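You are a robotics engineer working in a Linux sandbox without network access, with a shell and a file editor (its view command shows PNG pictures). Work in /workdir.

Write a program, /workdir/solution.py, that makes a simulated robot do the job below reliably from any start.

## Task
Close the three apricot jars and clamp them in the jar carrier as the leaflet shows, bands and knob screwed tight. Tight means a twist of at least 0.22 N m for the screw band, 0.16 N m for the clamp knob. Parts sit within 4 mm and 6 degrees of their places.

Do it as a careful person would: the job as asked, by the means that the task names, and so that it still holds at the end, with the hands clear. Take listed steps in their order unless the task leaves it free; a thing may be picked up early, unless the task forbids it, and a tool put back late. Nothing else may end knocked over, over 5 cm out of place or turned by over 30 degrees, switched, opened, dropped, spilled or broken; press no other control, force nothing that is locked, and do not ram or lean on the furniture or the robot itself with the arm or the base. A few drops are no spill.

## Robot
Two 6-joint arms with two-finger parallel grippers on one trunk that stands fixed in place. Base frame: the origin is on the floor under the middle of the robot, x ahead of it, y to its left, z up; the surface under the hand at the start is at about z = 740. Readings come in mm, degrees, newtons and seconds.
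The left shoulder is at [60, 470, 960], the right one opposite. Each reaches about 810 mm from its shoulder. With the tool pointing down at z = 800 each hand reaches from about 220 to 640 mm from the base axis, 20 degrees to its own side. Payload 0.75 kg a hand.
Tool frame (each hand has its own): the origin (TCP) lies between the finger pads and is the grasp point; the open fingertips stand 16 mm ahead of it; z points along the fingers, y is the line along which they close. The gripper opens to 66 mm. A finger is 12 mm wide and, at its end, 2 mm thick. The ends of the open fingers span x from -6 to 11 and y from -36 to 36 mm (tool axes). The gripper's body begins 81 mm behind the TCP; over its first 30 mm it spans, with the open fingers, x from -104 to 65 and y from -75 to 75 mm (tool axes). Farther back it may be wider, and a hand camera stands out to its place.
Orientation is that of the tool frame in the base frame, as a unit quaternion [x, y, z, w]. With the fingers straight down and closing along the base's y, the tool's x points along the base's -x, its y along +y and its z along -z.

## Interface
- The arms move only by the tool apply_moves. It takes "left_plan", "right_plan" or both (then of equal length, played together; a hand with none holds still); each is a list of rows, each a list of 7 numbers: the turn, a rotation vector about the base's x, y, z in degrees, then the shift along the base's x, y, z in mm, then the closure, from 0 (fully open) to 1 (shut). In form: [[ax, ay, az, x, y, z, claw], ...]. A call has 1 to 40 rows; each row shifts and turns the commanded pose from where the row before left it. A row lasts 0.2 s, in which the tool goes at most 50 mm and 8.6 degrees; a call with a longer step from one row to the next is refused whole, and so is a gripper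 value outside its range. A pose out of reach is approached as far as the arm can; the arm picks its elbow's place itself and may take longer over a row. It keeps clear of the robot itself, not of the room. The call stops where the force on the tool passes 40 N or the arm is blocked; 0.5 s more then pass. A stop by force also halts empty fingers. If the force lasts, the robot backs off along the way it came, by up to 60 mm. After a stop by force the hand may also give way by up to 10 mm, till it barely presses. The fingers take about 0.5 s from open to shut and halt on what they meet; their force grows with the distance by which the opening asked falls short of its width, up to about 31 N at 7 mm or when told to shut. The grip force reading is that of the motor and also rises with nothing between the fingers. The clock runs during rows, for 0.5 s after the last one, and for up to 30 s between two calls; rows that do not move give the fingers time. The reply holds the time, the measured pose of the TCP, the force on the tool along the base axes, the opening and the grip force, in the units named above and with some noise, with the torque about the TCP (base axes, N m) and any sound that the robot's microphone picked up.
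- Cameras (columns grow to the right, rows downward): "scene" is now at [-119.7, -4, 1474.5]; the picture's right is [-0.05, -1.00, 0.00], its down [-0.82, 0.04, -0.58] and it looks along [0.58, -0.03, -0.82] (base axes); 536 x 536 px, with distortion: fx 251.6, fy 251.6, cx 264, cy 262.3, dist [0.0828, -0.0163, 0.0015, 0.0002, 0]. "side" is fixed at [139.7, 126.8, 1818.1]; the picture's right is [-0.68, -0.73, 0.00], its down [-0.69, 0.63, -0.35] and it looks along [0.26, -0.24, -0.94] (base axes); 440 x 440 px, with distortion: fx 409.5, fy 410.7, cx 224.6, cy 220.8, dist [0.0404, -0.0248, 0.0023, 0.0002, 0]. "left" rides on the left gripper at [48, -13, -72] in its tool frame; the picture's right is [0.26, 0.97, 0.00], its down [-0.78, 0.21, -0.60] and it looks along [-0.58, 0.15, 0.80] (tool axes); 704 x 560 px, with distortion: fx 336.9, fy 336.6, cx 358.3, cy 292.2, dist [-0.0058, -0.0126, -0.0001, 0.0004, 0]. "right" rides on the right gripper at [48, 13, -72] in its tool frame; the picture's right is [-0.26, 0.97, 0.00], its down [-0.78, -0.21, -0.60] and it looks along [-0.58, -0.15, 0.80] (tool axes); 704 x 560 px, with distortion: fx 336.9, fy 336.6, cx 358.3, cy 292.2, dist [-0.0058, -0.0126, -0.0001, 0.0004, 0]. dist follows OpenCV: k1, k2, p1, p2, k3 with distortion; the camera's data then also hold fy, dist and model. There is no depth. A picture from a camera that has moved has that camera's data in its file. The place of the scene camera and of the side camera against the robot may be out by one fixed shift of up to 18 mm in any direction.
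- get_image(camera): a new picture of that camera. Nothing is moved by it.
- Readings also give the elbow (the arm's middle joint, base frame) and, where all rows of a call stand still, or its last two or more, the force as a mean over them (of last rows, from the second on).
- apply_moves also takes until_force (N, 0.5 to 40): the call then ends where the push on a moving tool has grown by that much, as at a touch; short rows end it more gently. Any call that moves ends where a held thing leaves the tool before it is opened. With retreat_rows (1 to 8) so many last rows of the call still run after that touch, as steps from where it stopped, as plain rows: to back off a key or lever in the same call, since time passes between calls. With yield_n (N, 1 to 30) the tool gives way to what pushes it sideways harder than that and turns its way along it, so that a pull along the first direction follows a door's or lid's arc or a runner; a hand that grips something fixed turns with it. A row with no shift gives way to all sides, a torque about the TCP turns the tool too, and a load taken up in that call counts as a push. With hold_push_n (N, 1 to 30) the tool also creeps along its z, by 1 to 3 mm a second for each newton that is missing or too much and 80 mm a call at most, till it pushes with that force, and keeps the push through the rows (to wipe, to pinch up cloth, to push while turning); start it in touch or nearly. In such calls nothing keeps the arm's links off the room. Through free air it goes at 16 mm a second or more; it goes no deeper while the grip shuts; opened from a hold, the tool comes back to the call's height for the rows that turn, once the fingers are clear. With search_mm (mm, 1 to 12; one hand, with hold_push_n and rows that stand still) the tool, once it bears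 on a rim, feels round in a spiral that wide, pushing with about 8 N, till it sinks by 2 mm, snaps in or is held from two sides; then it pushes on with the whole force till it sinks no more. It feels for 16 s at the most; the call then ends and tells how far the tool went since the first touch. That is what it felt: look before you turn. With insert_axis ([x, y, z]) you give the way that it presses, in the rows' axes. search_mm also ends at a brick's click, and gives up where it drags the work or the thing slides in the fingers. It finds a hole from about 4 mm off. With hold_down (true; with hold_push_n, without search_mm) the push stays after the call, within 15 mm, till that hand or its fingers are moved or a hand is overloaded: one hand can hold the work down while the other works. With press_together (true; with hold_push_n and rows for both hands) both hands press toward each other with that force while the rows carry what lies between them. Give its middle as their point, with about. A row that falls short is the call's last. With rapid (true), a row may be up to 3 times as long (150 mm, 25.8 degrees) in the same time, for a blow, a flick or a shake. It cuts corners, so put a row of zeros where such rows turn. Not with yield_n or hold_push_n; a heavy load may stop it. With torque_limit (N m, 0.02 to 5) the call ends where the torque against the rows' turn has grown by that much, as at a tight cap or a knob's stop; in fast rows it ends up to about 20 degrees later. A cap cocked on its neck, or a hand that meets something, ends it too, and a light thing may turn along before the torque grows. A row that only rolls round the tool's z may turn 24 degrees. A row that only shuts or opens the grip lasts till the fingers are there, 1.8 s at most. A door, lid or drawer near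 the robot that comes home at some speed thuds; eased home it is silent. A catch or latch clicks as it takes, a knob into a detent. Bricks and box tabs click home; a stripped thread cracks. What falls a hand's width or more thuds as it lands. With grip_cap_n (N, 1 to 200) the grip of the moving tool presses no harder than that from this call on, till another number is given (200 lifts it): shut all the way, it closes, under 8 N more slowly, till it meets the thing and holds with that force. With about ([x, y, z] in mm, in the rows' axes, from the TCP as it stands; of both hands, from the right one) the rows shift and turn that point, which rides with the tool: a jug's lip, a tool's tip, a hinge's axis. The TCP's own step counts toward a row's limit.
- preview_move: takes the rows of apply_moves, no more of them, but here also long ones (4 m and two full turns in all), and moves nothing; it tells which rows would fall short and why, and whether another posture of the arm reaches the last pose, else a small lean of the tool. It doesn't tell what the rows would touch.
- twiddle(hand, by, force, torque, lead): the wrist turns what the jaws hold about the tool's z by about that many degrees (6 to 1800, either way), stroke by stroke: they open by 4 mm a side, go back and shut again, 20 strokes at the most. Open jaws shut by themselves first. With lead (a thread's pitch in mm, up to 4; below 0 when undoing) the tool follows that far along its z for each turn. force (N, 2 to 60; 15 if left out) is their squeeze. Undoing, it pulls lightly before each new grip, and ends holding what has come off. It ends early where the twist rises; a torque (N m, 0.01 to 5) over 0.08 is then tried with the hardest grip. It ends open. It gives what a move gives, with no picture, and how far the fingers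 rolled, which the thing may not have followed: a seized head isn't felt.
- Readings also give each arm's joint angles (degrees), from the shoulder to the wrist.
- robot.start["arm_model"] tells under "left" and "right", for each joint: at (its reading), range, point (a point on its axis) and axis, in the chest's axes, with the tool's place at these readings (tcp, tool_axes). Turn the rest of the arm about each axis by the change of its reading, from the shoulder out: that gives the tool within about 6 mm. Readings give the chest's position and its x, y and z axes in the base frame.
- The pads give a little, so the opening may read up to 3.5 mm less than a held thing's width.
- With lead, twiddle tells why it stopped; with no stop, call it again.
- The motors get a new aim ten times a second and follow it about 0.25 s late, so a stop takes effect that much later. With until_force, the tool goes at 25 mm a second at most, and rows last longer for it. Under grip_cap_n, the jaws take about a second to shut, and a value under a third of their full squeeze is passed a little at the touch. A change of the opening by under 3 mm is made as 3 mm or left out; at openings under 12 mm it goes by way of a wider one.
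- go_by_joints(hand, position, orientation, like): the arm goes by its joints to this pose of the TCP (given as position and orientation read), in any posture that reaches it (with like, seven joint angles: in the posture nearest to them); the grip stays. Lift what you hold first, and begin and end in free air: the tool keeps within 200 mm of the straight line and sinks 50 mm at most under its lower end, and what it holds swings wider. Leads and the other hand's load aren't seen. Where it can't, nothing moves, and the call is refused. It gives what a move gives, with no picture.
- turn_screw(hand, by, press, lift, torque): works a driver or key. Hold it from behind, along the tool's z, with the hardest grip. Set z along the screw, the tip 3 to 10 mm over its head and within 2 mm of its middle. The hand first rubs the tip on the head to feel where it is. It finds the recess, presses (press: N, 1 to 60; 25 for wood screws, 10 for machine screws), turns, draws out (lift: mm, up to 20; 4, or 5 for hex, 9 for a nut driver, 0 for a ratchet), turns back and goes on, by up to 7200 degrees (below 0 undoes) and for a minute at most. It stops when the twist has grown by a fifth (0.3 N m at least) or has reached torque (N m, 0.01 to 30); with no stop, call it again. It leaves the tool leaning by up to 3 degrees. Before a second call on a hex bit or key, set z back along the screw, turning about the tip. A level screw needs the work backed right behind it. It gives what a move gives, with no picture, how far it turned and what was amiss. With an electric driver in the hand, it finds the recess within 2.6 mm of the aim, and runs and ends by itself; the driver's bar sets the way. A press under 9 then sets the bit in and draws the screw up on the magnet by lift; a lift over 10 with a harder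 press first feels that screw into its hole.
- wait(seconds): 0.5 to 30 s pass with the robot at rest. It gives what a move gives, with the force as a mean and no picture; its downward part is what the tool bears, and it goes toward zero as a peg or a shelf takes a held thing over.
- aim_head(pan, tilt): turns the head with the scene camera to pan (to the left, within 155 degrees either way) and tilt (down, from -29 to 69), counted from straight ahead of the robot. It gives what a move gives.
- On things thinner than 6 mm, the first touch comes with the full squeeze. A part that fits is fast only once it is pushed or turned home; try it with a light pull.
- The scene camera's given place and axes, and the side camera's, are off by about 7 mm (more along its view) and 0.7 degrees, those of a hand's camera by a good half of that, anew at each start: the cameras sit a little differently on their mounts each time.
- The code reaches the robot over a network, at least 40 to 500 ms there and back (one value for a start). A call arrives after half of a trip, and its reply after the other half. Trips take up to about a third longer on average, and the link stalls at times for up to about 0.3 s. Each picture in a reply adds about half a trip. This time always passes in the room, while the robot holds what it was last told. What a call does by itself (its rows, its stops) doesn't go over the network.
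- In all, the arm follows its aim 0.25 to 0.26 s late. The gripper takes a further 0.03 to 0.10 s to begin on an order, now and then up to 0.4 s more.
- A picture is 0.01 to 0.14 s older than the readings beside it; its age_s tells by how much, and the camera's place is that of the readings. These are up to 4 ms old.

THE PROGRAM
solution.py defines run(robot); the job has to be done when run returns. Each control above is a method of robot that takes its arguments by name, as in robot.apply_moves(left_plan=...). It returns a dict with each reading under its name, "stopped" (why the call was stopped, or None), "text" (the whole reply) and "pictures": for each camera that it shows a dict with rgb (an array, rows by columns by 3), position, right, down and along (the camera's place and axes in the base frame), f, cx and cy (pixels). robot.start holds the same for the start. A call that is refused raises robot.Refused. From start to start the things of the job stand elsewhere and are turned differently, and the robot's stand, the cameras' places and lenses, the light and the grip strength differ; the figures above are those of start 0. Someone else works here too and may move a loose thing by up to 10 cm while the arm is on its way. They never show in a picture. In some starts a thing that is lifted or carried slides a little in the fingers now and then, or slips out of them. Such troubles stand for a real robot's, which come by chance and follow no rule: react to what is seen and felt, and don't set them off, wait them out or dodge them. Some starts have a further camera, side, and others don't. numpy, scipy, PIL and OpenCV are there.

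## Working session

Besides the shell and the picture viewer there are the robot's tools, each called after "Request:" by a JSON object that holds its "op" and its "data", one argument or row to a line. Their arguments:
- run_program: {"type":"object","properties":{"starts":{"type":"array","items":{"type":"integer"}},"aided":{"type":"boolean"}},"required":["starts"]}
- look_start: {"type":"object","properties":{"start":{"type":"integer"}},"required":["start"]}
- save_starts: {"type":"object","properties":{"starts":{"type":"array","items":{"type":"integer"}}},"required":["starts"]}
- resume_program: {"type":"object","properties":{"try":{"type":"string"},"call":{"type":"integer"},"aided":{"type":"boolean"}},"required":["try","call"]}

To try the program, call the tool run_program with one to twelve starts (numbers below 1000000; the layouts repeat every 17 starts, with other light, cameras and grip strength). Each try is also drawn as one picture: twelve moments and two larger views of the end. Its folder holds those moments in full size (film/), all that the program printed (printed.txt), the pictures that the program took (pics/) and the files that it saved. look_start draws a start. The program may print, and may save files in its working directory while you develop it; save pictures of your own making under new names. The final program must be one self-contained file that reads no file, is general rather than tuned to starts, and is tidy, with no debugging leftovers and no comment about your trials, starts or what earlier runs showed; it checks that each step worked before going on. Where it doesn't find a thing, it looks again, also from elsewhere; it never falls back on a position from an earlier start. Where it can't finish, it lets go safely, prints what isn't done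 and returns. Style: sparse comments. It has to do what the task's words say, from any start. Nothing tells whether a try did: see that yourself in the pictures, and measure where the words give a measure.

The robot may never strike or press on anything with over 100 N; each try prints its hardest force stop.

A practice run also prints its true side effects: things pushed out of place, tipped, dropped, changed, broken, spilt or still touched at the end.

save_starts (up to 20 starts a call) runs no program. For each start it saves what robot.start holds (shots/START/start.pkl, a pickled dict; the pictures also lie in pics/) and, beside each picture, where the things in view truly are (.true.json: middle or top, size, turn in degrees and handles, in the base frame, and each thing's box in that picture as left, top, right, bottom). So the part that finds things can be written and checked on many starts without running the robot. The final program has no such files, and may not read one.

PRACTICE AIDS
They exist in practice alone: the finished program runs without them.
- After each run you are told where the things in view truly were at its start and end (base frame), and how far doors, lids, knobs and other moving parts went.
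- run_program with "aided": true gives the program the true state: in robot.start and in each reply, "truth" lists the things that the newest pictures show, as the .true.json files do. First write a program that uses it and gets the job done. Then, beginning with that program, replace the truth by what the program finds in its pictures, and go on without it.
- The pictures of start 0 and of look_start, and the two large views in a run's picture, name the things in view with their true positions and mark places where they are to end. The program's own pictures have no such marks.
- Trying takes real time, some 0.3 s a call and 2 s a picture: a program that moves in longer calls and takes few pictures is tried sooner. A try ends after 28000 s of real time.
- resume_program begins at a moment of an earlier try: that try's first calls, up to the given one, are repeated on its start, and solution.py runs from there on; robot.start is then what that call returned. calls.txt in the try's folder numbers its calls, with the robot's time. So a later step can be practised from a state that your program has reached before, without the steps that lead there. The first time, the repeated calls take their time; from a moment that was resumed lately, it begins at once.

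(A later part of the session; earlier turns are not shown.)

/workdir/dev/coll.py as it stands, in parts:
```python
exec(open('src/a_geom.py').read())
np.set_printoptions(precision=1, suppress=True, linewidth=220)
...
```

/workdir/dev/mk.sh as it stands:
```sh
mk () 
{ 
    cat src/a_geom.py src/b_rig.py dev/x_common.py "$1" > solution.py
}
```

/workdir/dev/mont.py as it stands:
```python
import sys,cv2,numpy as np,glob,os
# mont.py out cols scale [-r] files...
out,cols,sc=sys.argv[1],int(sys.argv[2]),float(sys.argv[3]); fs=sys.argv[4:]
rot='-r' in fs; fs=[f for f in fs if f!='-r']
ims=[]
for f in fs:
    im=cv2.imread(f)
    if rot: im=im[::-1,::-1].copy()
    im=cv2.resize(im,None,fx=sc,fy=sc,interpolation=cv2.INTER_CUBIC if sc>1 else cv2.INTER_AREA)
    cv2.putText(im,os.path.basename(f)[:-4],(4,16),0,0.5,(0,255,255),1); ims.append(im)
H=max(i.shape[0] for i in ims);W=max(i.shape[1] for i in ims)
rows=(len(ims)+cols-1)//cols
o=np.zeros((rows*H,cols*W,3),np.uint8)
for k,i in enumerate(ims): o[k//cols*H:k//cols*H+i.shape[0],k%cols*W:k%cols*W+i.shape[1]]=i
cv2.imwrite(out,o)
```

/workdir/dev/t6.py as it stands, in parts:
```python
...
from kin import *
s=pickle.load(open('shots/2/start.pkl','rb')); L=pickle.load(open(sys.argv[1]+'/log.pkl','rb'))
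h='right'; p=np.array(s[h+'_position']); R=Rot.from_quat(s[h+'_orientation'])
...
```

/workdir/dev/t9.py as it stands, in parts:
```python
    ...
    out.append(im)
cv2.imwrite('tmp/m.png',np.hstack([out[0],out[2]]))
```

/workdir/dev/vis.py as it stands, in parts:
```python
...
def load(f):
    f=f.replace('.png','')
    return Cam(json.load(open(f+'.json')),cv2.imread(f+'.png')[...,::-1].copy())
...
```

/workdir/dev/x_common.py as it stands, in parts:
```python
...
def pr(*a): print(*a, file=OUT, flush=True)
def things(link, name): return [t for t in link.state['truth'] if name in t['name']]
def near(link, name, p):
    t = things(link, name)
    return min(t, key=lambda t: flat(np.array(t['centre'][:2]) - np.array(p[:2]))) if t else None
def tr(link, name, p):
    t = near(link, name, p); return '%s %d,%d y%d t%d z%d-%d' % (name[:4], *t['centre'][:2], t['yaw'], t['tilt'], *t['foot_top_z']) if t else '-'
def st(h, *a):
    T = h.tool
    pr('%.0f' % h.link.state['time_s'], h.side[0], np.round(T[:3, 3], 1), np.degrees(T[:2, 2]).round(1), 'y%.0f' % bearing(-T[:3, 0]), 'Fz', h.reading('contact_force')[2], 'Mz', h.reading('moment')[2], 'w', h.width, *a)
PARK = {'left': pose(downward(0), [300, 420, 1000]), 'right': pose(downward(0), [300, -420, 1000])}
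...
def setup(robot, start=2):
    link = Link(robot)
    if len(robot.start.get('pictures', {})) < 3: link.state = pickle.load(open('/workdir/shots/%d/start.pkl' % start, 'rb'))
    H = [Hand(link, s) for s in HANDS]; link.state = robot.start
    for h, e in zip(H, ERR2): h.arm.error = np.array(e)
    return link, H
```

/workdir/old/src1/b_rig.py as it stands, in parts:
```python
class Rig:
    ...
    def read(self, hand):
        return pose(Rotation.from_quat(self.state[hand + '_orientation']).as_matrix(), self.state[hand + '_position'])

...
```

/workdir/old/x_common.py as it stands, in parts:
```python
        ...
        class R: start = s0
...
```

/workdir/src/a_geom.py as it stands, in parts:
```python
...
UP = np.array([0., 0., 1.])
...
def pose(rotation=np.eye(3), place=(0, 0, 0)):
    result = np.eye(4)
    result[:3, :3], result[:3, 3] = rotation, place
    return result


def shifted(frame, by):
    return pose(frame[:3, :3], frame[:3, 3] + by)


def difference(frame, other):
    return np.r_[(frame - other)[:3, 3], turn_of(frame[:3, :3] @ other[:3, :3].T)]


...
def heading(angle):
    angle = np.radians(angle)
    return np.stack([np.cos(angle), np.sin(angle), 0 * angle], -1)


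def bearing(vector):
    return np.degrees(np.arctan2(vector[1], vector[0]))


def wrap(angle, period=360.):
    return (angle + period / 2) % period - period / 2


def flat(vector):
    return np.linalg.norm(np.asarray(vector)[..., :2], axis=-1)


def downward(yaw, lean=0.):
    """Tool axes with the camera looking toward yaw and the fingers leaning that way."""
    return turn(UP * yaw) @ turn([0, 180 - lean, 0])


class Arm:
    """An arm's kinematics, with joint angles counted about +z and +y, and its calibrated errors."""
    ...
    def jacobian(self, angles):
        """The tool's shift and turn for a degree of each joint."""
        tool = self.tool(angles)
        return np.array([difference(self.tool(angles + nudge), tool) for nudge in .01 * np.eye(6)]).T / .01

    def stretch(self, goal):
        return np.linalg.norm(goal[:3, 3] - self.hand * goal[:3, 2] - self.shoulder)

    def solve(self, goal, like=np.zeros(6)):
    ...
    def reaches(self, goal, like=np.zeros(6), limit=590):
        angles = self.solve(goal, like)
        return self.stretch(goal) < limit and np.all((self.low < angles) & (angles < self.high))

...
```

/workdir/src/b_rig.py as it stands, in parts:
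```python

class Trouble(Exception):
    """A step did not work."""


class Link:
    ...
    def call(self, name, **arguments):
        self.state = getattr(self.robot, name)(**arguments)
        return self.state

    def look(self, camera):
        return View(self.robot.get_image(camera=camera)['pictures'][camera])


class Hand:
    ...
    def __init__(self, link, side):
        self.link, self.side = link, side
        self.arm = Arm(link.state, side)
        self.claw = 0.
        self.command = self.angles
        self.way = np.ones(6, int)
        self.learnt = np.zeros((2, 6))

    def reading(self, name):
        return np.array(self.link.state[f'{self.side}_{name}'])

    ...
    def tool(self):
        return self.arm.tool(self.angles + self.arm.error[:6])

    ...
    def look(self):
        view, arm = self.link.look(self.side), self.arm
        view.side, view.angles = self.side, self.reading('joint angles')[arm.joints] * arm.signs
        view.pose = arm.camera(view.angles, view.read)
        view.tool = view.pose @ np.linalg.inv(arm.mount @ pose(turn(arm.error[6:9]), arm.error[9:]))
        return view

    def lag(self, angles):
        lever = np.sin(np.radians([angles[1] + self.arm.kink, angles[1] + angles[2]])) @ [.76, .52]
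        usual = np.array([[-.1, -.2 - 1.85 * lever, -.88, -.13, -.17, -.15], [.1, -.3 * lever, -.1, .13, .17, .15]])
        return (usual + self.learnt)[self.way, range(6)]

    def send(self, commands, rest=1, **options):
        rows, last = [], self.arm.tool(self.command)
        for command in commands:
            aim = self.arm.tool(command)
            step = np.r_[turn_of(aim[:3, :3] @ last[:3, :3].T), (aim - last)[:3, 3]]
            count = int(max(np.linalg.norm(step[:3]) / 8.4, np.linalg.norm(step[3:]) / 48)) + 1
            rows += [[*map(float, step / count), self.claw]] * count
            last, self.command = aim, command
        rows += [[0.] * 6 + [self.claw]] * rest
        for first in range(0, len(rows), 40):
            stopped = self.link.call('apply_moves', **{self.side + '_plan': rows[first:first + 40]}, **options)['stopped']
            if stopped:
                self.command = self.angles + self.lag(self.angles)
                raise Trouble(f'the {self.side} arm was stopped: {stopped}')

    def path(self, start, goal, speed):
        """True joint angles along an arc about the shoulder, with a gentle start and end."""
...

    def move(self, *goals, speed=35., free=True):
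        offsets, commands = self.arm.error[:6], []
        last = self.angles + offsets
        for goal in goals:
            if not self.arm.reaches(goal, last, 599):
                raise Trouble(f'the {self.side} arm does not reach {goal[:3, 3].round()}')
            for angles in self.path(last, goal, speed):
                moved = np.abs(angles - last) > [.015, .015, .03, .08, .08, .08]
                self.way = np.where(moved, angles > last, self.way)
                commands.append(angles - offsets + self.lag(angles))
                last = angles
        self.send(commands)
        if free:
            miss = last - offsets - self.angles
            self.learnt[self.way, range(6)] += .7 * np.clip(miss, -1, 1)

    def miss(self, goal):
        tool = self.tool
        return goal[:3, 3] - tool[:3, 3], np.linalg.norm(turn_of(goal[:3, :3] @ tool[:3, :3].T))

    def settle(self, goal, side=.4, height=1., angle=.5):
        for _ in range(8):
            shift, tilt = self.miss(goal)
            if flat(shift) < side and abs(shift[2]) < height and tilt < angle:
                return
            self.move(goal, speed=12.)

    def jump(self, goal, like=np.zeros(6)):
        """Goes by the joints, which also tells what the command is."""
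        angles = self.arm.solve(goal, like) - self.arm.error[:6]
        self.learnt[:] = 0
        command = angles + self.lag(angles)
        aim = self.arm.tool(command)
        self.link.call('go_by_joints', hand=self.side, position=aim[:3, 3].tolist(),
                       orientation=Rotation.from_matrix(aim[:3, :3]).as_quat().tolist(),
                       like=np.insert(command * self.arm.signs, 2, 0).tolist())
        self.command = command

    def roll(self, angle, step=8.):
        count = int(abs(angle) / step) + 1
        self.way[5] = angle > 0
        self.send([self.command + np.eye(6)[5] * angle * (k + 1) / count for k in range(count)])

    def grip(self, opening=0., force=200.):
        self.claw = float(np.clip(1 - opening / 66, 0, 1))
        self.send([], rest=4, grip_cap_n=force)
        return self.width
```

```bash
cd /workdir; cat > dev/t8.py <<'E'
import pickle,sys
exec(open('src/a_geom.py').read())
np.set_printoptions(precision=2, suppress=True, linewidth=200)
arm=Arm(pickle.load(open('shots/2/start.pkl','rb')),'right')
D=np.load('runs/016_start2/log.npy').reshape(-1,6,6)
q,c,q1,d,lo,hi=D.transpose(1,0,2)
E=q1-q-d; print(np.corrcoef(E.T)); J=arm.jacobian(q[0]); print(J); print((E@J.T).std(0))
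im=np.full((900,1400,3),255,np.uint8)
for k,j in enumerate((0,1,2,3,4,5)):
    m=d[:,j]!=0
    x=c[m,j]-np.where(d[m,j]>0,hi[m,j],lo[m,j]); y=E[m,j]; x=x-np.median(x)
    ox,oy=350+700*(k%2),150+300*(k//2); cv2.line(im,(ox-330,oy),(ox+330,oy),(200,200,200)); cv2.putText(im,'J%d'%(j+1),(ox-340,oy-120),0,.6,(0,0,0))
    for a,b,s in zip(x,y,d[m,j]): cv2.circle(im,(int(ox+a*160),int(oy-b*180)),3,(255,0,0) if s>0 else (0,0,255),-1)
    # periodicity
    best=[]
    for P in np.arange(.05,1.2,.002):
        r=0
        for s in (1,-1):
            mm=m&(np.sign(d[:,j])==s); r+=abs(((E[mm,j]-E[mm,j].mean())*np.exp(2j*np.pi*c[mm,j]/P)).sum())
        best.append((r/m.sum()/y.std(),P))
    print(j+1,np.array(sorted(best)[-3:]).ravel())
cv2.imwrite('tmp/m.png',im)
E
python3 dev/t8.py
```

```text
[[ 1.    0.14 -0.11 -0.44  0.16  0.33]
 [ 0.14  1.   -0.59 -0.16  0.52  0.03]
 [-0.11 -0.59  1.    0.16 -0.71  0.02]
 [-0.44 -0.16  0.16  1.   -0.17 -0.29]
 [ 0.16  0.52 -0.71 -0.17  1.   -0.02]
 [ 0.33  0.03  0.02 -0.29 -0.02  1.  ]]
[[-7.91 -0.29 -2.07 -2.93 -1.88  0.  ]
 [ 5.17 -0.45 -3.23  1.87 -2.94  0.  ]
 [-0.   -9.45 -5.27 -0.08 -0.04 -0.  ]
 [-0.   -0.84 -0.84  0.54 -0.84  0.03]
 [ 0.    0.54  0.54  0.84  0.54 -0.  ]
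 [ 1.    0.    0.   -0.07 -0.02 -1.  ]]
[0.68 0.68 1.4  0.2  0.15 0.14]
1 [0.2 0.4 0.2 0.4 0.2 0.4]
2 [0.23 0.15 0.24 0.05 0.24 0.06]
3 [0.2  0.26 0.21 0.1  0.26 0.05]
4 [0.2  0.11 0.24 0.09 0.26 0.06]
5 [0.18 0.32 0.19 0.11 0.2  0.11]
6 [0.23 0.13 0.24 0.14 0.26 0.14]
```

View /workdir/tmp/m.png

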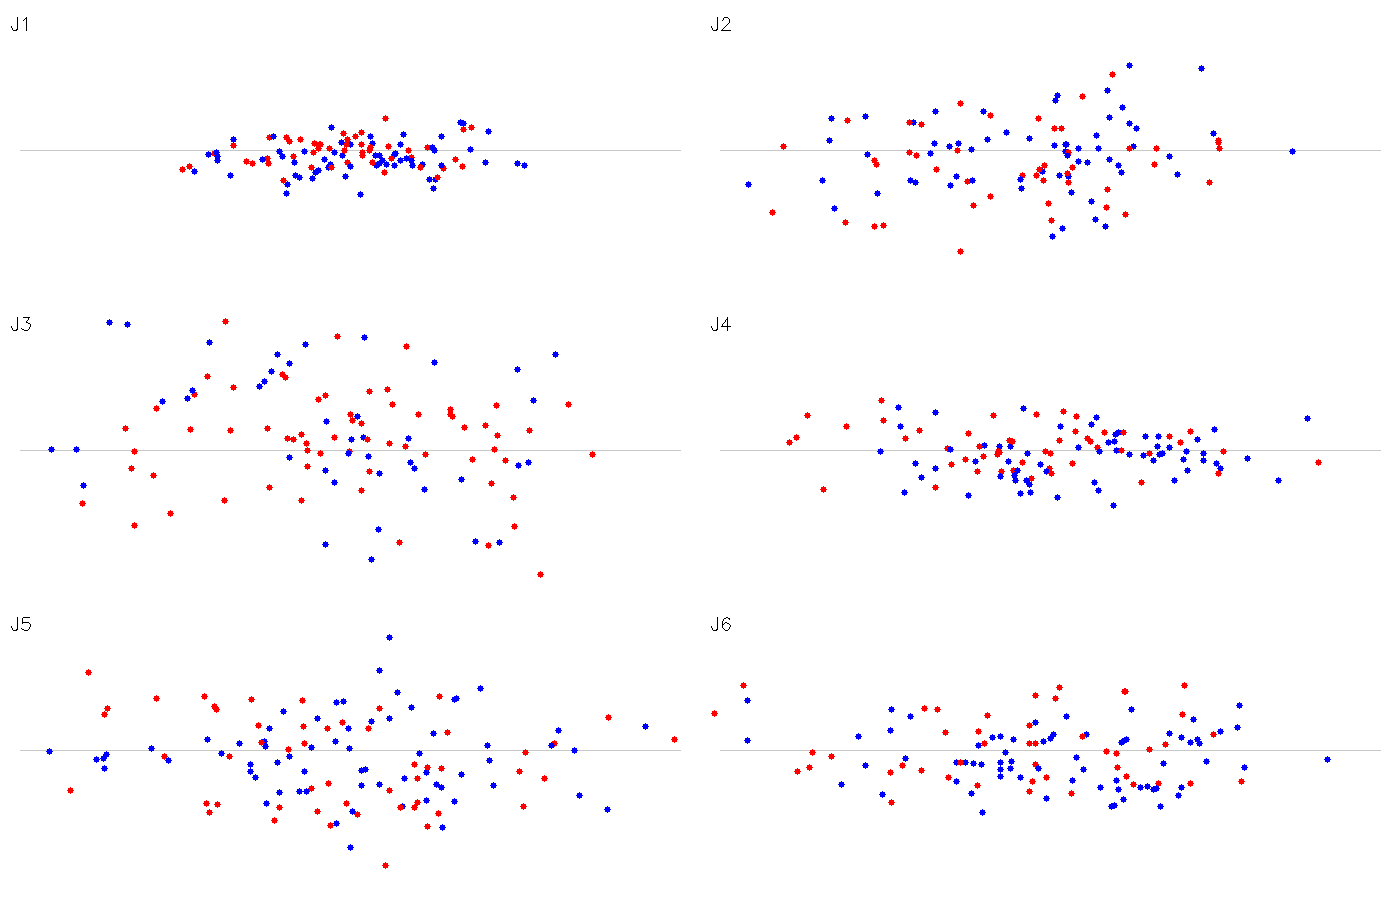

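```bash
cd /workdir; python3 - <<'E'
s=open('src/b_rig.py').read()
a=s.index('    def lag(self'); b=s.index('    def send(')
s=s[:a]+'''    def lag(self, angles, way):
        """How far the command leads joints that turn down (-1), stand (0) or turn up (1)."""
        lever = np.sin(np.radians([angles[1] + self.arm.kink, angles[1] + angles[2]])) @ [.76, .52]
        middle = np.array([0, -.1 - 1.08 * lever, -.47, 0, 0, 0]) + self.sag
        return middle + way * np.array([.12, .1 + .78 * lever, .39, .18, .17, .19])

'''+s[b:]
s=s.replace('''        self.way = np.ones(6, int)
        self.learnt = np.zeros((2, 6))
''','''        self.sag = np.zeros(6)
''').replace('self.angles + self.lag(self.angles)','self.angles + self.lag(self.angles, 0)')
a=s.index('    def move(self'); b=s.index('    def jump(')
s=s[:a]+'''    def move(self, *goals, speed=35., free=True):
        offsets, commands, way = self.arm.error[:6], [], np.zeros(6)
        last = self.angles + offsets
        for goal in goals:
            if not self.arm.reaches(goal, last, 599):
                raise Trouble(f'the {self.side} arm does not reach {goal[:3, 3].round()}')
            for angles in self.path(last, goal, speed):
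                way = np.where(np.abs(angles - last) > .03, np.sign(angles - last), way)
                commands.append(angles - offsets + self.lag(angles, way))
                last = angles
        self.send(commands)
        if free:
            self.sag += .5 * np.clip(last - offsets - self.angles, -.8, .8) * np.abs(way)

    def nudge(self, goal, free=True):
        """A small step; shoulder and elbow, which stick, are left standing where the other joints will do."""
        start = self.angles
        angles = start + self.arm.error[:6]
        weights = np.array([1, 1, .5, 1.2, 1.2, .5])
        jacobian = weights[:, None] * self.arm.jacobian(angles)
        miss, options = weights * difference(goal, self.arm.tool(angles)), []
        for shoulder, elbow in ((0, 0), (1, 0), (1, 1)):
            step = np.linalg.lstsq(jacobian * [1, shoulder, elbow, 1, 1, 1], miss, rcond=None)[0]
            options.append((np.sum((jacobian @ step - miss) ** 2) + .3 * shoulder + .5 * elbow, list(step)))
        step = np.array(min(options)[1])
        way = np.sign(step) * (np.abs(step) > .03)
        self.send([start + step + self.lag(angles, way)])
        if free:
            self.sag += .25 * np.clip(start + step - self.angles, -.8, .8) * np.abs(way)

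    def miss(self, goal):
        return difference(goal, self.tool)

    def settle(self, goal, side=.5, height=1.5, angle=.7):
        for count in range(12):
            miss = self.miss(goal)
            if flat(miss) < side and abs(miss[2]) < height and np.linalg.norm(miss[3:]) < angle:
                return count
            if np.abs(miss).max() > 6:
                self.move(goal, speed=12.)
            else:
                self.nudge(goal)

'''+s[b:]
s=s.replace('''        self.learnt[:] = 0
        command = angles + self.lag(angles)''','''        self.sag[:] = 0
        command = angles + self.lag(angles, np.sign(angles - self.angles))''').replace("        self.way[5] = angle > 0\n","")
s=s.replace("self.send([self.command + np.eye(6)[5] * angle * (k + 1) / count for k in range(count)])","start = self.angles + self.lag(self.angles, 0)\n        self.send([start + np.eye(6)[5] * angle * (k + 1) / count for k in range(count)])")
open('src/b_rig.py','w').write(s)
E
cat > dev/x4.py <<'E'
def run(robot):
    link, (L, R) = setup(robot); rng = np.random.default_rng(0)
    for h in (L, R): h.jump(PARK[h.side])
    for h in (L, R):
        for p in ([360, 0, 920], [400, 300 * np.sign(h.arm.shoulder[1]), 920]):
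            p = np.array(p, float); g = pose(downward(bearing(p - h.arm.shoulder) + 40), p)
            h.move(g); E = [h.miss(g)]; n = [h.settle(g)]
            for k in range(8): g = shifted(g, -UP * 4); h.nudge(g); E.append(h.miss(g))
            for k in range(8): g = shifted(g, rng.normal(size=3) * [2, 2, 1]); n.append(h.settle(g))
            h.roll(80); t = h.miss(g); h.roll(-80); E += [t, h.miss(g)]
            g = shifted(g, UP * 50); h.move(g); E.append(h.miss(g))
            pr(np.array(E).T[:3].round(1)); pr(h.sag, n)
        h.move(PARK[h.side])
E
. dev/mk.sh; mk dev/x4.py
```

```text
(no output)
```

Request:
{"op": "run_program", "data": {
  "starts": [2],
  "aided": true
}}

```text
start 2: the program ran to its end; ended at 243 s after 188 calls; force stops 0; side effects: none; picture: runs/017_start2/film.png
truly, at the start (base frame, mm): jar carrier middle [322.0, -8.0, 806.0], turned -107.0 degrees; apricot jar middle [558.0, 253.0, 785.0], turned -51.0 degrees; sealing lid middle [456.0, -439.0, 746.0], turned 53.0 degrees; apricot jar middle [416.0, 312.0, 785.0], turned -140.0 degrees; sealing lid middle [655.0, -175.0, 746.0], turned -157.0 degrees; apricot jar middle [520.0, 368.0, 785.0], turned -161.0 degrees; sealing lid middle [302.0, -317.0, 746.0], turned -44.0 degrees; clamp star middle [592.0, 21.0, 748.0], turned 115.0 degrees; screw band middle [539.0, -178.0, 750.0], turned 121.0 degrees; screw band middle [724.0, -322.0, 750.0], turned 127.0 degrees; screw band middle [457.0, -276.0, 750.0], turned -89.0 degrees; clamp knob middle [661.0, -418.0, 754.0], turned -81.0 degrees
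truly, at the end (base frame, mm): jar carrier middle [320.0, -2.0, 806.0], turned -107.0 degrees; apricot jar middle [558.0, 253.0, 785.0], turned -51.0 degrees; sealing lid middle [456.0, -439.0, 746.0], turned 53.0 degrees; apricot jar middle [416.0, 312.0, 785.0], turned -140.0 degrees; sealing lid middle [655.0, -175.0, 746.0], turned -157.0 degrees; apricot jar middle [520.0, 368.0, 785.0], turned -161.0 degrees; sealing lid middle [302.0, -317.0, 746.0], turned -44.0 degrees; clamp star middle [592.0, 21.0, 748.0], turned 115.0 degrees; screw band middle [539.0, -178.0, 750.0], turned 121.0 degrees; screw band middle [724.0, -322.0, 750.0], turned 127.0 degrees; screw band middle [457.0, -276.0, 750.0], turned -89.0 degrees; clamp knob middle [661.0, -418.0, 754.0], turned -81.0 degrees
```

```bash
cd /workdir; cat runs/017_start2/out.txt
```

```text
[[ 1.9 -1.3 -0.4 -0.8 -1.  -0.7 -0.2 -1.   1.  -1.  -1.2 -0.1]
 [-0.4  1.4  0.   1.8  0.2  0.5  0.1  0.5  0.6  0.5  1.5  0.4]
 [ 1.1 -2.3  0.7 -3.7 -2.3 -0.2 -1.2 -1.4 -0.3 -2.5 -3.4  1.4]]
[ 0.05 -0.18  0.34 -0.08 -0.2  -0.22] [None, 6, 4, 4, 5, 3, 3, 5, 5]
[[-0.   0.4 -0.4 -0.  -0.5  0.2 -0.6  0.7  0.1  0.3  0.7  1.3]
 [-1.1  0.8  0.8 -0.  -0.  -0.   0.5 -0.4  0.  -0.1  0.1 -0.5]
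 [-0.2 -0.2 -0.7 -0.5 -0.6  0.6 -0.6  0.7 -0.2 -0.6 -0.7  1. ]]
[ 0.02  0.07 -0.04  0.02 -0.02 -0.08] [2, 3, 9, 1, 2, 1, 3, 2, 1]
[[ 2.2 -0.9 -0.5 -0.8 -0.3  0.3 -0.7  0.1 -0.3  0.6  0.6  0.5]
 [ 1.1  0.1  0.  -0.5 -0.5  0.2  0.4  0.2 -0.1  0.2  0.8  0.9]
 [ 1.5  0.7  1.7 -2.3 -2.2  2.6 -0.1 -0.1  0.8  0.9  0.8 -0.6]]
[-0.05  0.4  -0.48  0.12  0.46  0.14] [8, 4, 4, 8, 2, 4, 2, 5, 1]
[[-1.3 -0.4  0.3  0.3 -0.9 -0.8 -0.4 -0.2  0.1  0.9  0.9 -0.1]
 [ 1.3 -0.3  0.5 -0.4 -0.2 -0.9 -0.  -0.1  0.  -0.  -0.5 -0.3]
 [ 1.1  0.3  2.1 -1.5  0.3 -1.4 -0.3 -0.2 -0.3  0.6  0.5 -0.6]]
[0.05 0.1  0.02 0.14 0.12 0.09] [1, 3, 1, 2, None, 2, 3, 1, 2]
```

```bash
cd /workdir; ls runs/014_start2/pics/*.png; python3 dev/mont.py tmp/m.png 3 .66 -r $(ls runs/014_start2/pics/*_right.png | tail -3)
```

```text
runs/014_start2/pics/000_left.png
runs/014_start2/pics/000_right.png
runs/014_start2/pics/000_scene.png
runs/014_start2/pics/000_side.png
runs/014_start2/pics/122_right.png
runs/014_start2/pics/137_right.png
runs/014_start2/pics/148_right.png
```

View /workdir/tmp/m.png

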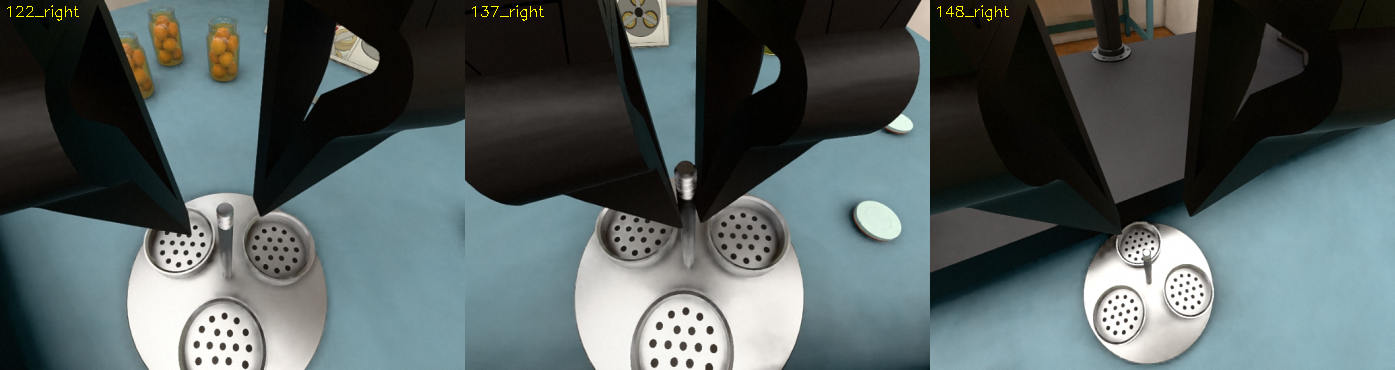

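```bash
cd /workdir; cat >> dev/x_common.py <<'E'
STATION = np.array([305., 0, 0])
def xy(t): return np.array([*t['centre'][:2], 0.])
def glance(h, tag):
    v = h.look(); SHOTS.append((tag, dict(v.__dict__), h.width, h.link.state.get('truth'))); pickle.dump(SHOTS, open('shots.pkl', 'wb'))
SHOTS = []
def vertical(h, p, z, yaws=None):
    az = bearing(p - h.arm.shoulder)
    yaw = az if yaws is None else min(yaws, key=lambda y: abs(wrap(y - az)))
    return pose(downward(yaw), p + UP * z)
def lower(h, goal, dz=3.5, log=None):
    stuck = 0
    while stuck < 2:
        z = h.tool[2, 3]
        if z < goal[2, 3] + 1: return True
        g = goal.copy(); g[2, 3] = max(goal[2, 3] - 1, z - dz) - 2.5 * stuck
        h.nudge(g, free=False)
        stuck = stuck + 1 if z - h.tool[2, 3] < .8 else 0
        if log: st(h, log())
    return False
def pick(h, name, p, z, opening=66, R=None, up=60):
    link = h.link; p = xy(near(link, name, p))
    g = vertical(h, p, z) if R is None else pose(R, p + UP * z)
    high = g.copy(); high[2, 3] = 945 if h.arm.stretch(shifted(g, UP * (945 - z))) < 592 else 880
    h.move(high); h.grip(opening); h.move(shifted(g, UP * up)); glance(h, 'hover ' + name)
    p = xy(near(link, name, p)); g[:2, 3] = p[:2]
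    h.move(shifted(g, UP * 25), speed=15); h.settle(shifted(g, UP * 25), 1); h.move(g, speed=8); h.settle(g, .8); h.grip(); st(h, 'got', tr(link, name, p)); glance(h, 'got ' + name)
    h.move(shifted(g, UP * 30), high, speed=20)
    return g
def bring(h, name, p, z, to, lean, opening=66):
    p = np.array([*p[:2], 0.]); to = np.array([*to[:2], 0.])
    pick(h, name, p, z, opening, downward(bearing(p - h.arm.shoulder), lean))
    g = pose(downward(bearing(to - h.arm.shoulder), lean), to + UP * z)
    h.move(shifted(g, UP * 120), shifted(g, UP * 12), speed=25); lower(h, shifted(g, -UP)); h.grip(opening); h.move(shifted(g, UP * 130)); st(h, 'brought', tr(h.link, name, to))
def wiggle(h, a=6, dz=3):
    c = h.command; d = h.arm.solve(shifted(h.arm.tool(c), -UP * dz), c) - c
    h.send([c + d * k / 4 + np.eye(6)[5] * a * s for k, s in ((1, 1), (2, 0), (3, -1), (4, 0))])
def insert(h, name, w, foot, yaws, gap, log=False, release=66, shift=35):
    link = h.link; g = vertical(h, w, 945, yaws); fwd = -g[:3, 0]
    h.move(g); t = near(link, name, h.tool[:3, 3]); off = np.array([*t['centre'][:2], t['foot_top_z'][0]]) - h.tool[:3, 3]
    peek = shifted(g, fwd * shift); peek[2, 3] = 885 - off[2]
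    if h.arm.reaches(peek, limit=597): h.move(peek); glance(h, 'peek ' + name); h.move(g)
    g[:3, 3] = w + UP * foot - off
    h.move(shifted(g, UP * (gap + 12)), speed=20); h.settle(shifted(g, UP * (gap + 5))); glance(h, 'over ' + name)
    t = near(link, name, h.tool[:3, 3]); L = lambda: tr(link, name, w)
    ok = lower(h, g, log=L if log else None); st(h, 'low', ok, off, L())
    for i in range(4):
        if h.tool[2, 3] < g[2, 3] + 1.5: break
        wiggle(h); st(h, 'wig', L())
    h.nudge(h.tool); h.grip(release); h.move(shifted(g, UP * 15), shifted(g, UP * 70), speed=15); glance(h, 'done ' + name); st(h, 'done', L(), tr(link, 'carrier', w))
    g[2, 3] = 945; h.move(g)
def wells(link):
    c = things(link, 'carrier')[0]; a = wrap(c['yaw'] + 90, 120)
    return xy(c), [(xy(c) + 52 * heading(a + k), a + k) for k in (0, -120, 120)]
E
cat > dev/x5.py <<'E'
def run(robot):
    link, (L, R) = setup(robot)
    for h in (L, R): h.jump(PARK[h.side])
    R.move(pose(downward(50), [330, -60, 1000])); link.call('wait', seconds=2)
    c, W = wells(link); h = R; turnby = -W[0][1]
    az = bearing(c - h.arm.shoulder)
    pick(h, 'carrier', c, 858, 30, downward(az - turnby / 2), 50)
    g = pose(downward(az + turnby / 2), STATION + UP * 858)
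    h.move(shifted(g, UP * 60), shifted(g, UP * 12), speed=20); h.settle(shifted(g, UP * 8)); lower(h, shifted(g, -UP * 3)); h.grip(30); h.move(shifted(g, UP * 90)); st(h, tr(link, 'carrier', c))
    h.move(PARK['right']); h.grip(66)
    for k, p in enumerate(([416, 312], [520, 368], [558, 253])):
        pick(L, 'apricot', p, 806, up=75)
        c, W = wells(link); w, a = W[k]
        insert(L, 'apricot', w, 748, (a + 180, a), 16, release=66)
    L.move(PARK['left'])
    bring(R, 'lid', [655, -175], 760, [420, -170], 35)
    for k, p in enumerate(([302, -317], [456, -439], [420, -170])):
        pick(R, 'lid', p, 760.5)
        c, W = wells(link); w, a = W[k]
        insert(R, 'lid', xy(near(link, 'apricot', w)), 832, (a + 180, a), 6, release=56)
    bring(R, 'band', [724, -322], 760, [420, -400], 35)
    for k, p in enumerate(([539, -178], [457, -276], [420, -400])):
        pick(R, 'band', p, 760)
        c, W = wells(link); w, a = W[k]
        insert(R, 'band', xy(near(link, 'lid', w)), 834, (a + 180, a), 11, release=63)
    R.move(PARK['right'])
E
. dev/mk.sh; mk dev/x5.py
```

```text
(no output)
```

Request:
{"op": "run_program", "data": {
  "starts": [2],
  "aided": true
}}

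```text
start 2: the program ran to its end; ended at 506 s after 349 calls; force stops 0; side effects: none; picture: runs/018_start2/film.png
truly, at the start (base frame, mm): jar carrier middle [322.0, -8.0, 806.0], turned -107.0 degrees; apricot jar middle [558.0, 253.0, 785.0], turned -51.0 degrees; sealing lid middle [456.0, -439.0, 746.0], turned 53.0 degrees; apricot jar middle [416.0, 312.0, 785.0], turned -140.0 degrees; sealing lid middle [655.0, -175.0, 746.0], turned -157.0 degrees; apricot jar middle [520.0, 368.0, 785.0], turned -161.0 degrees; sealing lid middle [302.0, -317.0, 746.0], turned -44.0 degrees; clamp star middle [592.0, 21.0, 748.0], turned 115.0 degrees; screw band middle [539.0, -178.0, 750.0], turned 121.0 degrees; screw band middle [724.0, -322.0, 750.0], turned 127.0 degrees; screw band middle [457.0, -276.0, 750.0], turned -89.0 degrees; clamp knob middle [661.0, -418.0, 754.0], turned -81.0 degrees
truly, at the end (base frame, mm): jar carrier middle [304.0, 3.0, 806.0], turned -89.0 degrees; apricot jar middle [277.0, 47.0, 793.0], turned -87.0 degrees; sealing lid middle [278.0, -43.0, 838.0], turned 109.0 degrees; apricot jar middle [356.0, 4.0, 793.0], turned -111.0 degrees; sealing lid middle [276.0, 47.0, 838.0], turned -65.0 degrees; apricot jar middle [278.0, -43.0, 793.0], turned 92.0 degrees; sealing lid middle [356.0, 4.0, 838.0], turned -72.0 degrees; clamp star middle [592.0, 21.0, 748.0], turned 115.0 degrees; screw band middle [356.0, 4.0, 844.0], turned 93.0 degrees; screw band middle [277.0, 48.0, 844.0], turned -124.0 degrees; screw band middle [278.0, -43.0, 844.0], turned -55.0 degrees; clamp knob middle [661.0, -418.0, 754.0], turned -81.0 degrees
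```

```bash
cd /workdir; cat runs/018_start2/out.txt
```

```text
24 r [322.3  -8.7 856.8] [-0.2 -0.1] y52 Fz 0.0 Mz 0.03 w 7.4 got carr 322,-8 y-107 t0 z740-872
39 r [305.1  -0.1 955.2] [0.4 0.8] y69 Fz -5.4 Mz 0.02 w 30.5 carr 304,3 y-90 t0 z740-872
57 l [415.3 312.1 807.1] [ 0. -0.] y-24 Fz 8.3 Mz 0.13 w 54.7 got apri 416,312 y-140 t0 z740-830
77 l [354.5   0.4 814.8] [-0.2  0.4] y-0 Fz 3.0 Mz 0.0 w 54.7 low True [  1.63   2.87 -67.41] apri 356,2 y-116 t1 z748-839
82 l [354.1  -0.1 887.1] [-0.1 -0. ] y0 Fz -6.4 Mz -0.02 w 65.8 done apri 355,3 y-116 t0 z748-838 carr 304,3 y-90 t0 z740-872
100 l [519.4 367.  805.5] [ 0.4 -0.2] y-12 Fz 0.1 Mz -0.05 w 55.0 got apri 520,368 y-160 t0 z740-830
120 l [280.9 -43.7 814.3] [ 0.1 -0.1] y-120 Fz -6.6 Mz -0.04 w 54.7 low True [ -2.24   0.24 -66.49] apri 278,-44 y89 t1 z748-839
125 l [279.8 -43.2 888.5] [ 0.1 -0.5] y-120 Fz -6.2 Mz -0.05 w 65.8 done apri 279,-43 y89 t0 z748-838 carr 304,3 y-90 t0 z740-872
145 l [559.1 252.5 807.2] [ 0.6 -0.2] y-24 Fz 0.0 Mz 0.03 w 54.7 got apri 559,254 y-51 t0 z740-830
172 l [278.7  47.8 815.1] [-0.1  0.2] y-60 Fz 0.7 Mz 0.07 w 54.7 low True [ -0.48   0.91 -66.13] apri 278,48 y-87 t1 z749-840
177 l [278.2  47.2 887.7] [ 0.1 -0.5] y-60 Fz -7.2 Mz 0.03 w 65.8 done apri 278,49 y-87 t0 z748-838 carr 304,3 y-90 t0 z740-872
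195 r [ 654.8 -174.5  760.6] [29.3 14.8] y26 Fz 1.1 Mz 0.07 w 44.2 got lid 653,-172 y-157 t1 z740-754
212 r [ 419.4 -171.3  888.8] [25.4 21.1] y40 Fz -8.0 Mz 0.05 w 66.0 brought lid 420,-168 y-144 t0 z740-753
228 r [ 301.2 -317.1  761.2] [-0.4 -0. ] y32 Fz -0.7 Mz 0.08 w 43.9 got lid 301,-317 y-44 t0 z740-753
246 r [358.3   3.9 853. ] [-0.3 -0.4] y-0 Fz 4.6 Mz 0.02 w 43.9 low True [ -2.45  -0.07 -20.54] lid 356,5 y-76 t1 z832-846
251 r [358.    3.3 922.8] [ 0.1 -0. ] y0 Fz -6.0 Mz 0.0 w 55.9 done lid 356,5 y-76 t0 z832-845 carr 304,3 y-90 t0 z740-872
265 r [ 455.9 -439.5  759.5] [-0.1 -0.1] y4 Fz 5.7 Mz -0.04 w 43.9 got lid 456,-438 y52 t0 z740-753
284 r [281.7 -40.5 853. ] [0.3 0.3] y60 Fz 14.8 Mz -0.09 w 43.9 low False [ -1.68  -1.23 -18.03] lid 280,-41 y108 t1 z835-848
285 r [281.1 -39.5 853. ] [0.4 0.4] y61 Fz 14.0 Mz 0.11 w 43.9 wig lid 279,-40 y109 t1 z835-849
287 r [281.4 -39.6 853. ] [0.4 0.7] y61 Fz 19.8 Mz 0.17 w 43.9 wig lid 280,-40 y109 t1 z835-849
289 r [281.9 -38.7 853.5] [0.6 0.9] y61 Fz 24.7 Mz 0.03 w 43.9 wig lid 280,-40 y109 t1 z835-849
290 r [282.6 -38.7 853.4] [0.5 1.1] y61 Fz 27.3 Mz 0.07 w 43.9 wig lid 280,-39 y109 t1 z835-849
295 r [281.3 -40.7 921.3] [0.2 0.2] y60 Fz -6.5 Mz -0.01 w 55.9 done lid 277,-43 y109 t0 z832-845 carr 304,3 y-90 t0 z740-872
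308 r [ 420.4 -167.   760.6] [0.1 0. ] y40 Fz 3.8 Mz -0.05 w 43.9 got lid 419,-166 y-145 t1 z740-754
323 r [278.   49.8 853.2] [-0.4 -0.5] y120 Fz 1.5 Mz -0.02 w 43.9 low True [ -0.43  -0.63 -20.61] lid 277,49 y-64 t1 z833-847
328 r [279.2  48.9 925.1] [ 0.2 -0. ] y120 Fz -5.7 Mz 0.0 w 55.9 done lid 277,49 y-64 t0 z832-845 carr 304,3 y-90 t0 z740-872
344 r [ 726.3 -321.1  761.6] [32.6  7.5] y12 Fz 4.0 Mz 0.02 w 52.3 got band 723,-319 y127 t0 z740-760
362 r [ 421.7 -398.   888.9] [32.2  6.1] y11 Fz -8.3 Mz 0.08 w 66.0 brought band 419,-398 y125 t0 z740-760
387 r [ 539.3 -178.2  759.6] [0.7 0.3] y31 Fz 0.1 Mz -0.03 w 52.8 got band 539,-176 y121 t0 z740-760
409 r [358.2   5.3 855.8] [-0.   0.2] y-0 Fz 8.6 Mz -0.03 w 52.8 low False [ -1.7    0.14 -18.72] band 356,6 y90 t1 z837-858
410 r [360.2   4.9 852.2] [ 0.1 -0.2] y0 Fz 6.6 Mz 0.08 w 52.8 wig band 358,6 y92 t1 z834-855
416 r [355.4   6.  923.5] [-0.2  0.3] y-0 Fz -5.3 Mz -0.01 w 62.9 done band 356,4 y93 t0 z834-854 carr 304,3 y-89 t0 z740-872
428 r [ 456.8 -276.1  759. ] [ 0.  -0.1] y26 Fz 6.2 Mz -0.01 w 52.8 got band 457,-275 y-89 t0 z740-760
449 r [279.2 -42.7 852.3] [-0.2 -0.5] y61 Fz 5.7 Mz -0.04 w 52.8 low True [ -0.95  -0.32 -18.03] band 278,-43 y-55 t0 z834-854
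454 r [277.8 -41.6 923. ] [-0.2  0.2] y61 Fz -6.6 Mz 0.0 w 62.6 done band 278,-43 y-55 t0 z834-854 carr 304,3 y-89 t0 z740-872
472 r [ 418.4 -396.4  759.3] [-0.5  0.2] y11 Fz 0.8 Mz 0.05 w 52.8 got band 419,-396 y125 t0 z740-760
495 r [278.4  49.  851.9] [-0.2 -0.5] y121 Fz 2.7 Mz 0.06 w 52.8 low True [ -1.22  -0.66 -17.83] band 277,48 y-124 t0 z834-854
499 r [278.8  49.8 924.6] [0.2 0.2] y121 Fz -5.6 Mz -0.02 w 62.9 done band 277,48 y-124 t0 z834-854 carr 304,3 y-89 t0 z740-872
```

```bash
cd /workdir; cat > dev/t8.py <<'E'
import pickle,sys
exec(open('src/a_geom.py').read())
np.set_printoptions(precision=0, suppress=True, linewidth=200)
arm=Arm(pickle.load(open('shots/2/start.pkl','rb')),'left')
for w,hd in (((279,45),-85),((279,45),-95),((279,45),-75),((357,0),-125),((357,0),-135)):
    for back,up in ((6,0),(70,0),(70,130)):
        g=pose(downward(hd,84),[*w,805+up]); g=shifted(g,-heading(hd)*back)
        print(w,hd,back,up,round(arm.stretch(g)),[arm.solve(g,np.eye(6)[3]*l) for l in (-60,120)])
E
python3 dev/t8.py
```

```text
(279, 45) -85 6 0 328 [array([ -48.,   47.,  126., -142.,   78.,  175.]), array([-48.,  47., 126.,  38., -78.,  -5.])]
(279, 45) -85 70 0 285 [array([ -39.,   46.,  135., -134.,   85., -179.]), array([-39.,  46., 135.,  46., -85.,   1.])]
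(279, 45) -85 70 130 251 [array([ -39.,   15.,  142., -130.,   69.,  163.]), array([-39.,  15., 142.,  50., -69., -17.])]
(279, 45) -95 6 0 351 [array([ -43.,   47.,  121., -126.,   77.,  170.]), array([-43.,  47., 121.,  54., -77., -10.])]
(279, 45) -95 70 0 319 [array([ -33.,   46.,  128., -117.,   81.,  175.]), array([-33.,  46., 128.,  63., -81.,  -5.])]
(279, 45) -95 70 130 289 [array([ -33.,   19.,  134., -113.,   72.,  155.]), array([-33.,  19., 134.,  67., -72., -25.])]
(279, 45) -75 6 0 312 [array([-54.,  46., 129.,  21., -80.,  -2.]), array([-54.,  46., 129., 201.,  80., 178.])]
(279, 45) -75 70 0 260 [array([-48.,  46., 140.,  27., -90.,   3.]), array([ -48.,   46.,  140.,  207.,   90., -177.])]
(279, 45) -75 70 130 223 [array([-48.,  13., 148.,  29., -67.,  -9.]), array([-48.,  13., 148., 209.,  67., 171.])]
(357, 0) -125 6 0 530 [array([-36.,  65.,  69., -86.,  85., 134.]), array([-36.,  65.,  69.,  94., -85., -46.])]
(357, 0) -125 70 0 533 [array([-29.,  65.,  68., -82.,  90., 134.]), array([-29.,  65.,  68.,  98., -90., -46.])]
(357, 0) -125 70 130 516 [array([-29.,  48.,  75., -82.,  92., 123.]), array([-29.,  48.,  75.,  98., -92., -57.])]
(357, 0) -135 6 0 565 [array([-36.,  71.,  54., -80.,  94., 126.]), array([-36.,  71.,  54., 100., -94., -54.])]
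(357, 0) -135 70 0 577 [array([-30.,  75.,  46., -77., 100., 123.]), array([ -30.,   75.,   46.,  103., -100.,  -57.])]
(357, 0) -135 70 130 562 [array([-30.,  57.,  55., -78., 101., 115.]), array([ -30.,   57.,   55.,  102., -101.,  -65.])]
```

```bash
cd /workdir; python3 - <<'E'
s=open('src/b_rig.py').read()
a=s.index('    def roll(self'); b=s.index('    def grip(')
s=s[:a]+'''    def bearing_down(self, force):
        """The command that holds the arm where it is and pushes straight down."""
        angles = self.angles
        torques = -force * np.degrees(self.arm.jacobian(angles)[2]) / 1000
        return angles + torques / STIFFNESS + self.lag(angles, np.sign(torques) * (np.abs(torques) > .1))

    def roll(self, angle, start, step=8., **options):
        count = int(abs(angle) / step) + 1
        self.send([start + ROLL * angle * (k + 1) / count for k in range(count)], **options)

'''+s[b:]
s=s.replace('class Trouble','STIFFNESS = np.array([.75, 4.6, 4., 1.36, .65, .18])    # N m a degree\nROLL = np.eye(6)[5]\n\n\nclass Trouble')
open('src/b_rig.py','w').write(s)
E
cat >> dev/x_common.py <<'E'
def hold(h, w, hd):
    d = heading(hd); g = pose(downward(hd, 84), w + UP * 805 - 6 * d)
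    h.jump(shifted(g, -70 * d + 140 * UP), np.eye(6)[3] * 60 * np.sign(h.arm.shoulder[1]))
    h.move(shifted(g, -70 * d + 15 * UP)); glance(h, 'side'); h.move(shifted(g, -35 * d), speed=10); h.settle(shifted(g, -35 * d), 1); h.move(g, speed=8); h.settle(g, .8); st(h, 'holder', h.reading('contact_force'))
    h.grip(); st(h, 'holds', h.reading('contact_force'), tr(h.link, 'apricot', w)); h.send([h.bearing_down(0)])
    return g, d
def unhold(h, g, d):
    h.grip(66); h.move(shifted(g, -70 * d + 15 * UP), shifted(g, -70 * d + 150 * UP), speed=15); h.jump(PARK[h.side])
def rel(link, w):
    B, J, C = (near(link, n, w) for n in ('band', 'apricot', 'carrier'))
    return 'B %d,%d z%d rel %d J %d z%d C %d,%d,%d' % (*B['centre'][:2], B['foot_top_z'][0], wrap(B['yaw'] - J['yaw']), J['yaw'], J['foot_top_z'][0], *C['centre'][:2], C['yaw'])
E
cat > dev/x6.py <<'E'
def run(robot):
    link, (L, R) = setup(robot)
    for h in (L, R): h.jump(PARK[h.side])
    R.move(pose(downward(50), [330, -60, 1000])); link.call('wait', seconds=1)
    c, W = wells(link); w, a = W[2]; w = xy(near(link, 'band', w)); top = R
    g, d = hold(L, w, -85)
    G = pose(downward(a + 55), w + UP * 854 + [1, 1, 0])
    top.move(shifted(G, UP * 60)); top.settle(shifted(G, UP * 25))
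    for k in range(3):
        top.settle(G); top.grip(); st(top, 'shut', rel(link, w)); c0 = top.bearing_down(3); q0 = top.angles[5]
        done = 0
        while done < 110:
            s = 22 if k < 2 else 3
            top.roll(s, c0 + ROLL * done, rest=2); done += s
            lag = top.command[5] - top.angles[5]
            st(top, 'lag %.2f' % lag, rel(link, w), [l for l in link.state['text'].split('\n') if 'sound' in l or 'crack' in l or 'heard' in l])
            if top.reading('moment')[2] > 1.3: break
        top.send([top.bearing_down(0)]); top.grip(62); st(top, 'open', rel(link, w)); 
        if k < 2: top.roll(-done, top.bearing_down(0)); st(top, 'back')
    top.move(shifted(top.tool, UP * 60)); unhold(L, g, d); top.look()
E
. dev/mk.sh; mk dev/x6.py
```

```text
(no output)
```

Request:
{"op": "resume_program", "data": {
  "try": "018_start2",
  "call": 349,
  "aided": true
}}

```text
start 2: the program ran to its end; ended at 660 s after 101 calls; force stops 0; side effects: none; picture: runs/019_start2/film.png
truly, at the start (base frame, mm): jar carrier middle [322.0, -8.0, 806.0], turned -107.0 degrees; apricot jar middle [558.0, 253.0, 785.0], turned -51.0 degrees; sealing lid middle [456.0, -439.0, 746.0], turned 53.0 degrees; apricot jar middle [416.0, 312.0, 785.0], turned -140.0 degrees; sealing lid middle [655.0, -175.0, 746.0], turned -157.0 degrees; apricot jar middle [520.0, 368.0, 785.0], turned -161.0 degrees; sealing lid middle [302.0, -317.0, 746.0], turned -44.0 degrees; clamp star middle [592.0, 21.0, 748.0], turned 115.0 degrees; screw band middle [539.0, -178.0, 750.0], turned 121.0 degrees; screw band middle [724.0, -322.0, 750.0], turned 127.0 degrees; screw band middle [457.0, -276.0, 750.0], turned -89.0 degrees; clamp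 knob middle [661.0, -418.0, 754.0], turned -81.0 degrees
truly, at the end (base frame, mm): jar carrier middle [304.0, 3.0, 806.0], turned -89.0 degrees; apricot jar middle [277.0, 47.0, 793.0], turned -87.0 degrees; sealing lid middle [278.0, -43.0, 838.0], turned 109.0 degrees; apricot jar middle [356.0, 4.0, 793.0], turned -111.0 degrees; sealing lid middle [276.0, 47.0, 838.0], turned -65.0 degrees; apricot jar middle [278.0, -43.0, 793.0], turned 92.0 degrees; sealing lid middle [356.0, 5.0, 838.0], turned -72.0 degrees; clamp star middle [592.0, 21.0, 748.0], turned 115.0 degrees; screw band middle [356.0, 4.0, 844.0], turned 93.0 degrees; screw band middle [277.0, 47.0, 840.0], turned -98.0 degrees; screw band middle [278.0, -43.0, 844.0], turned -54.0 degrees; clamp knob middle [661.0, -418.0, 754.0], turned -81.0 degrees
```

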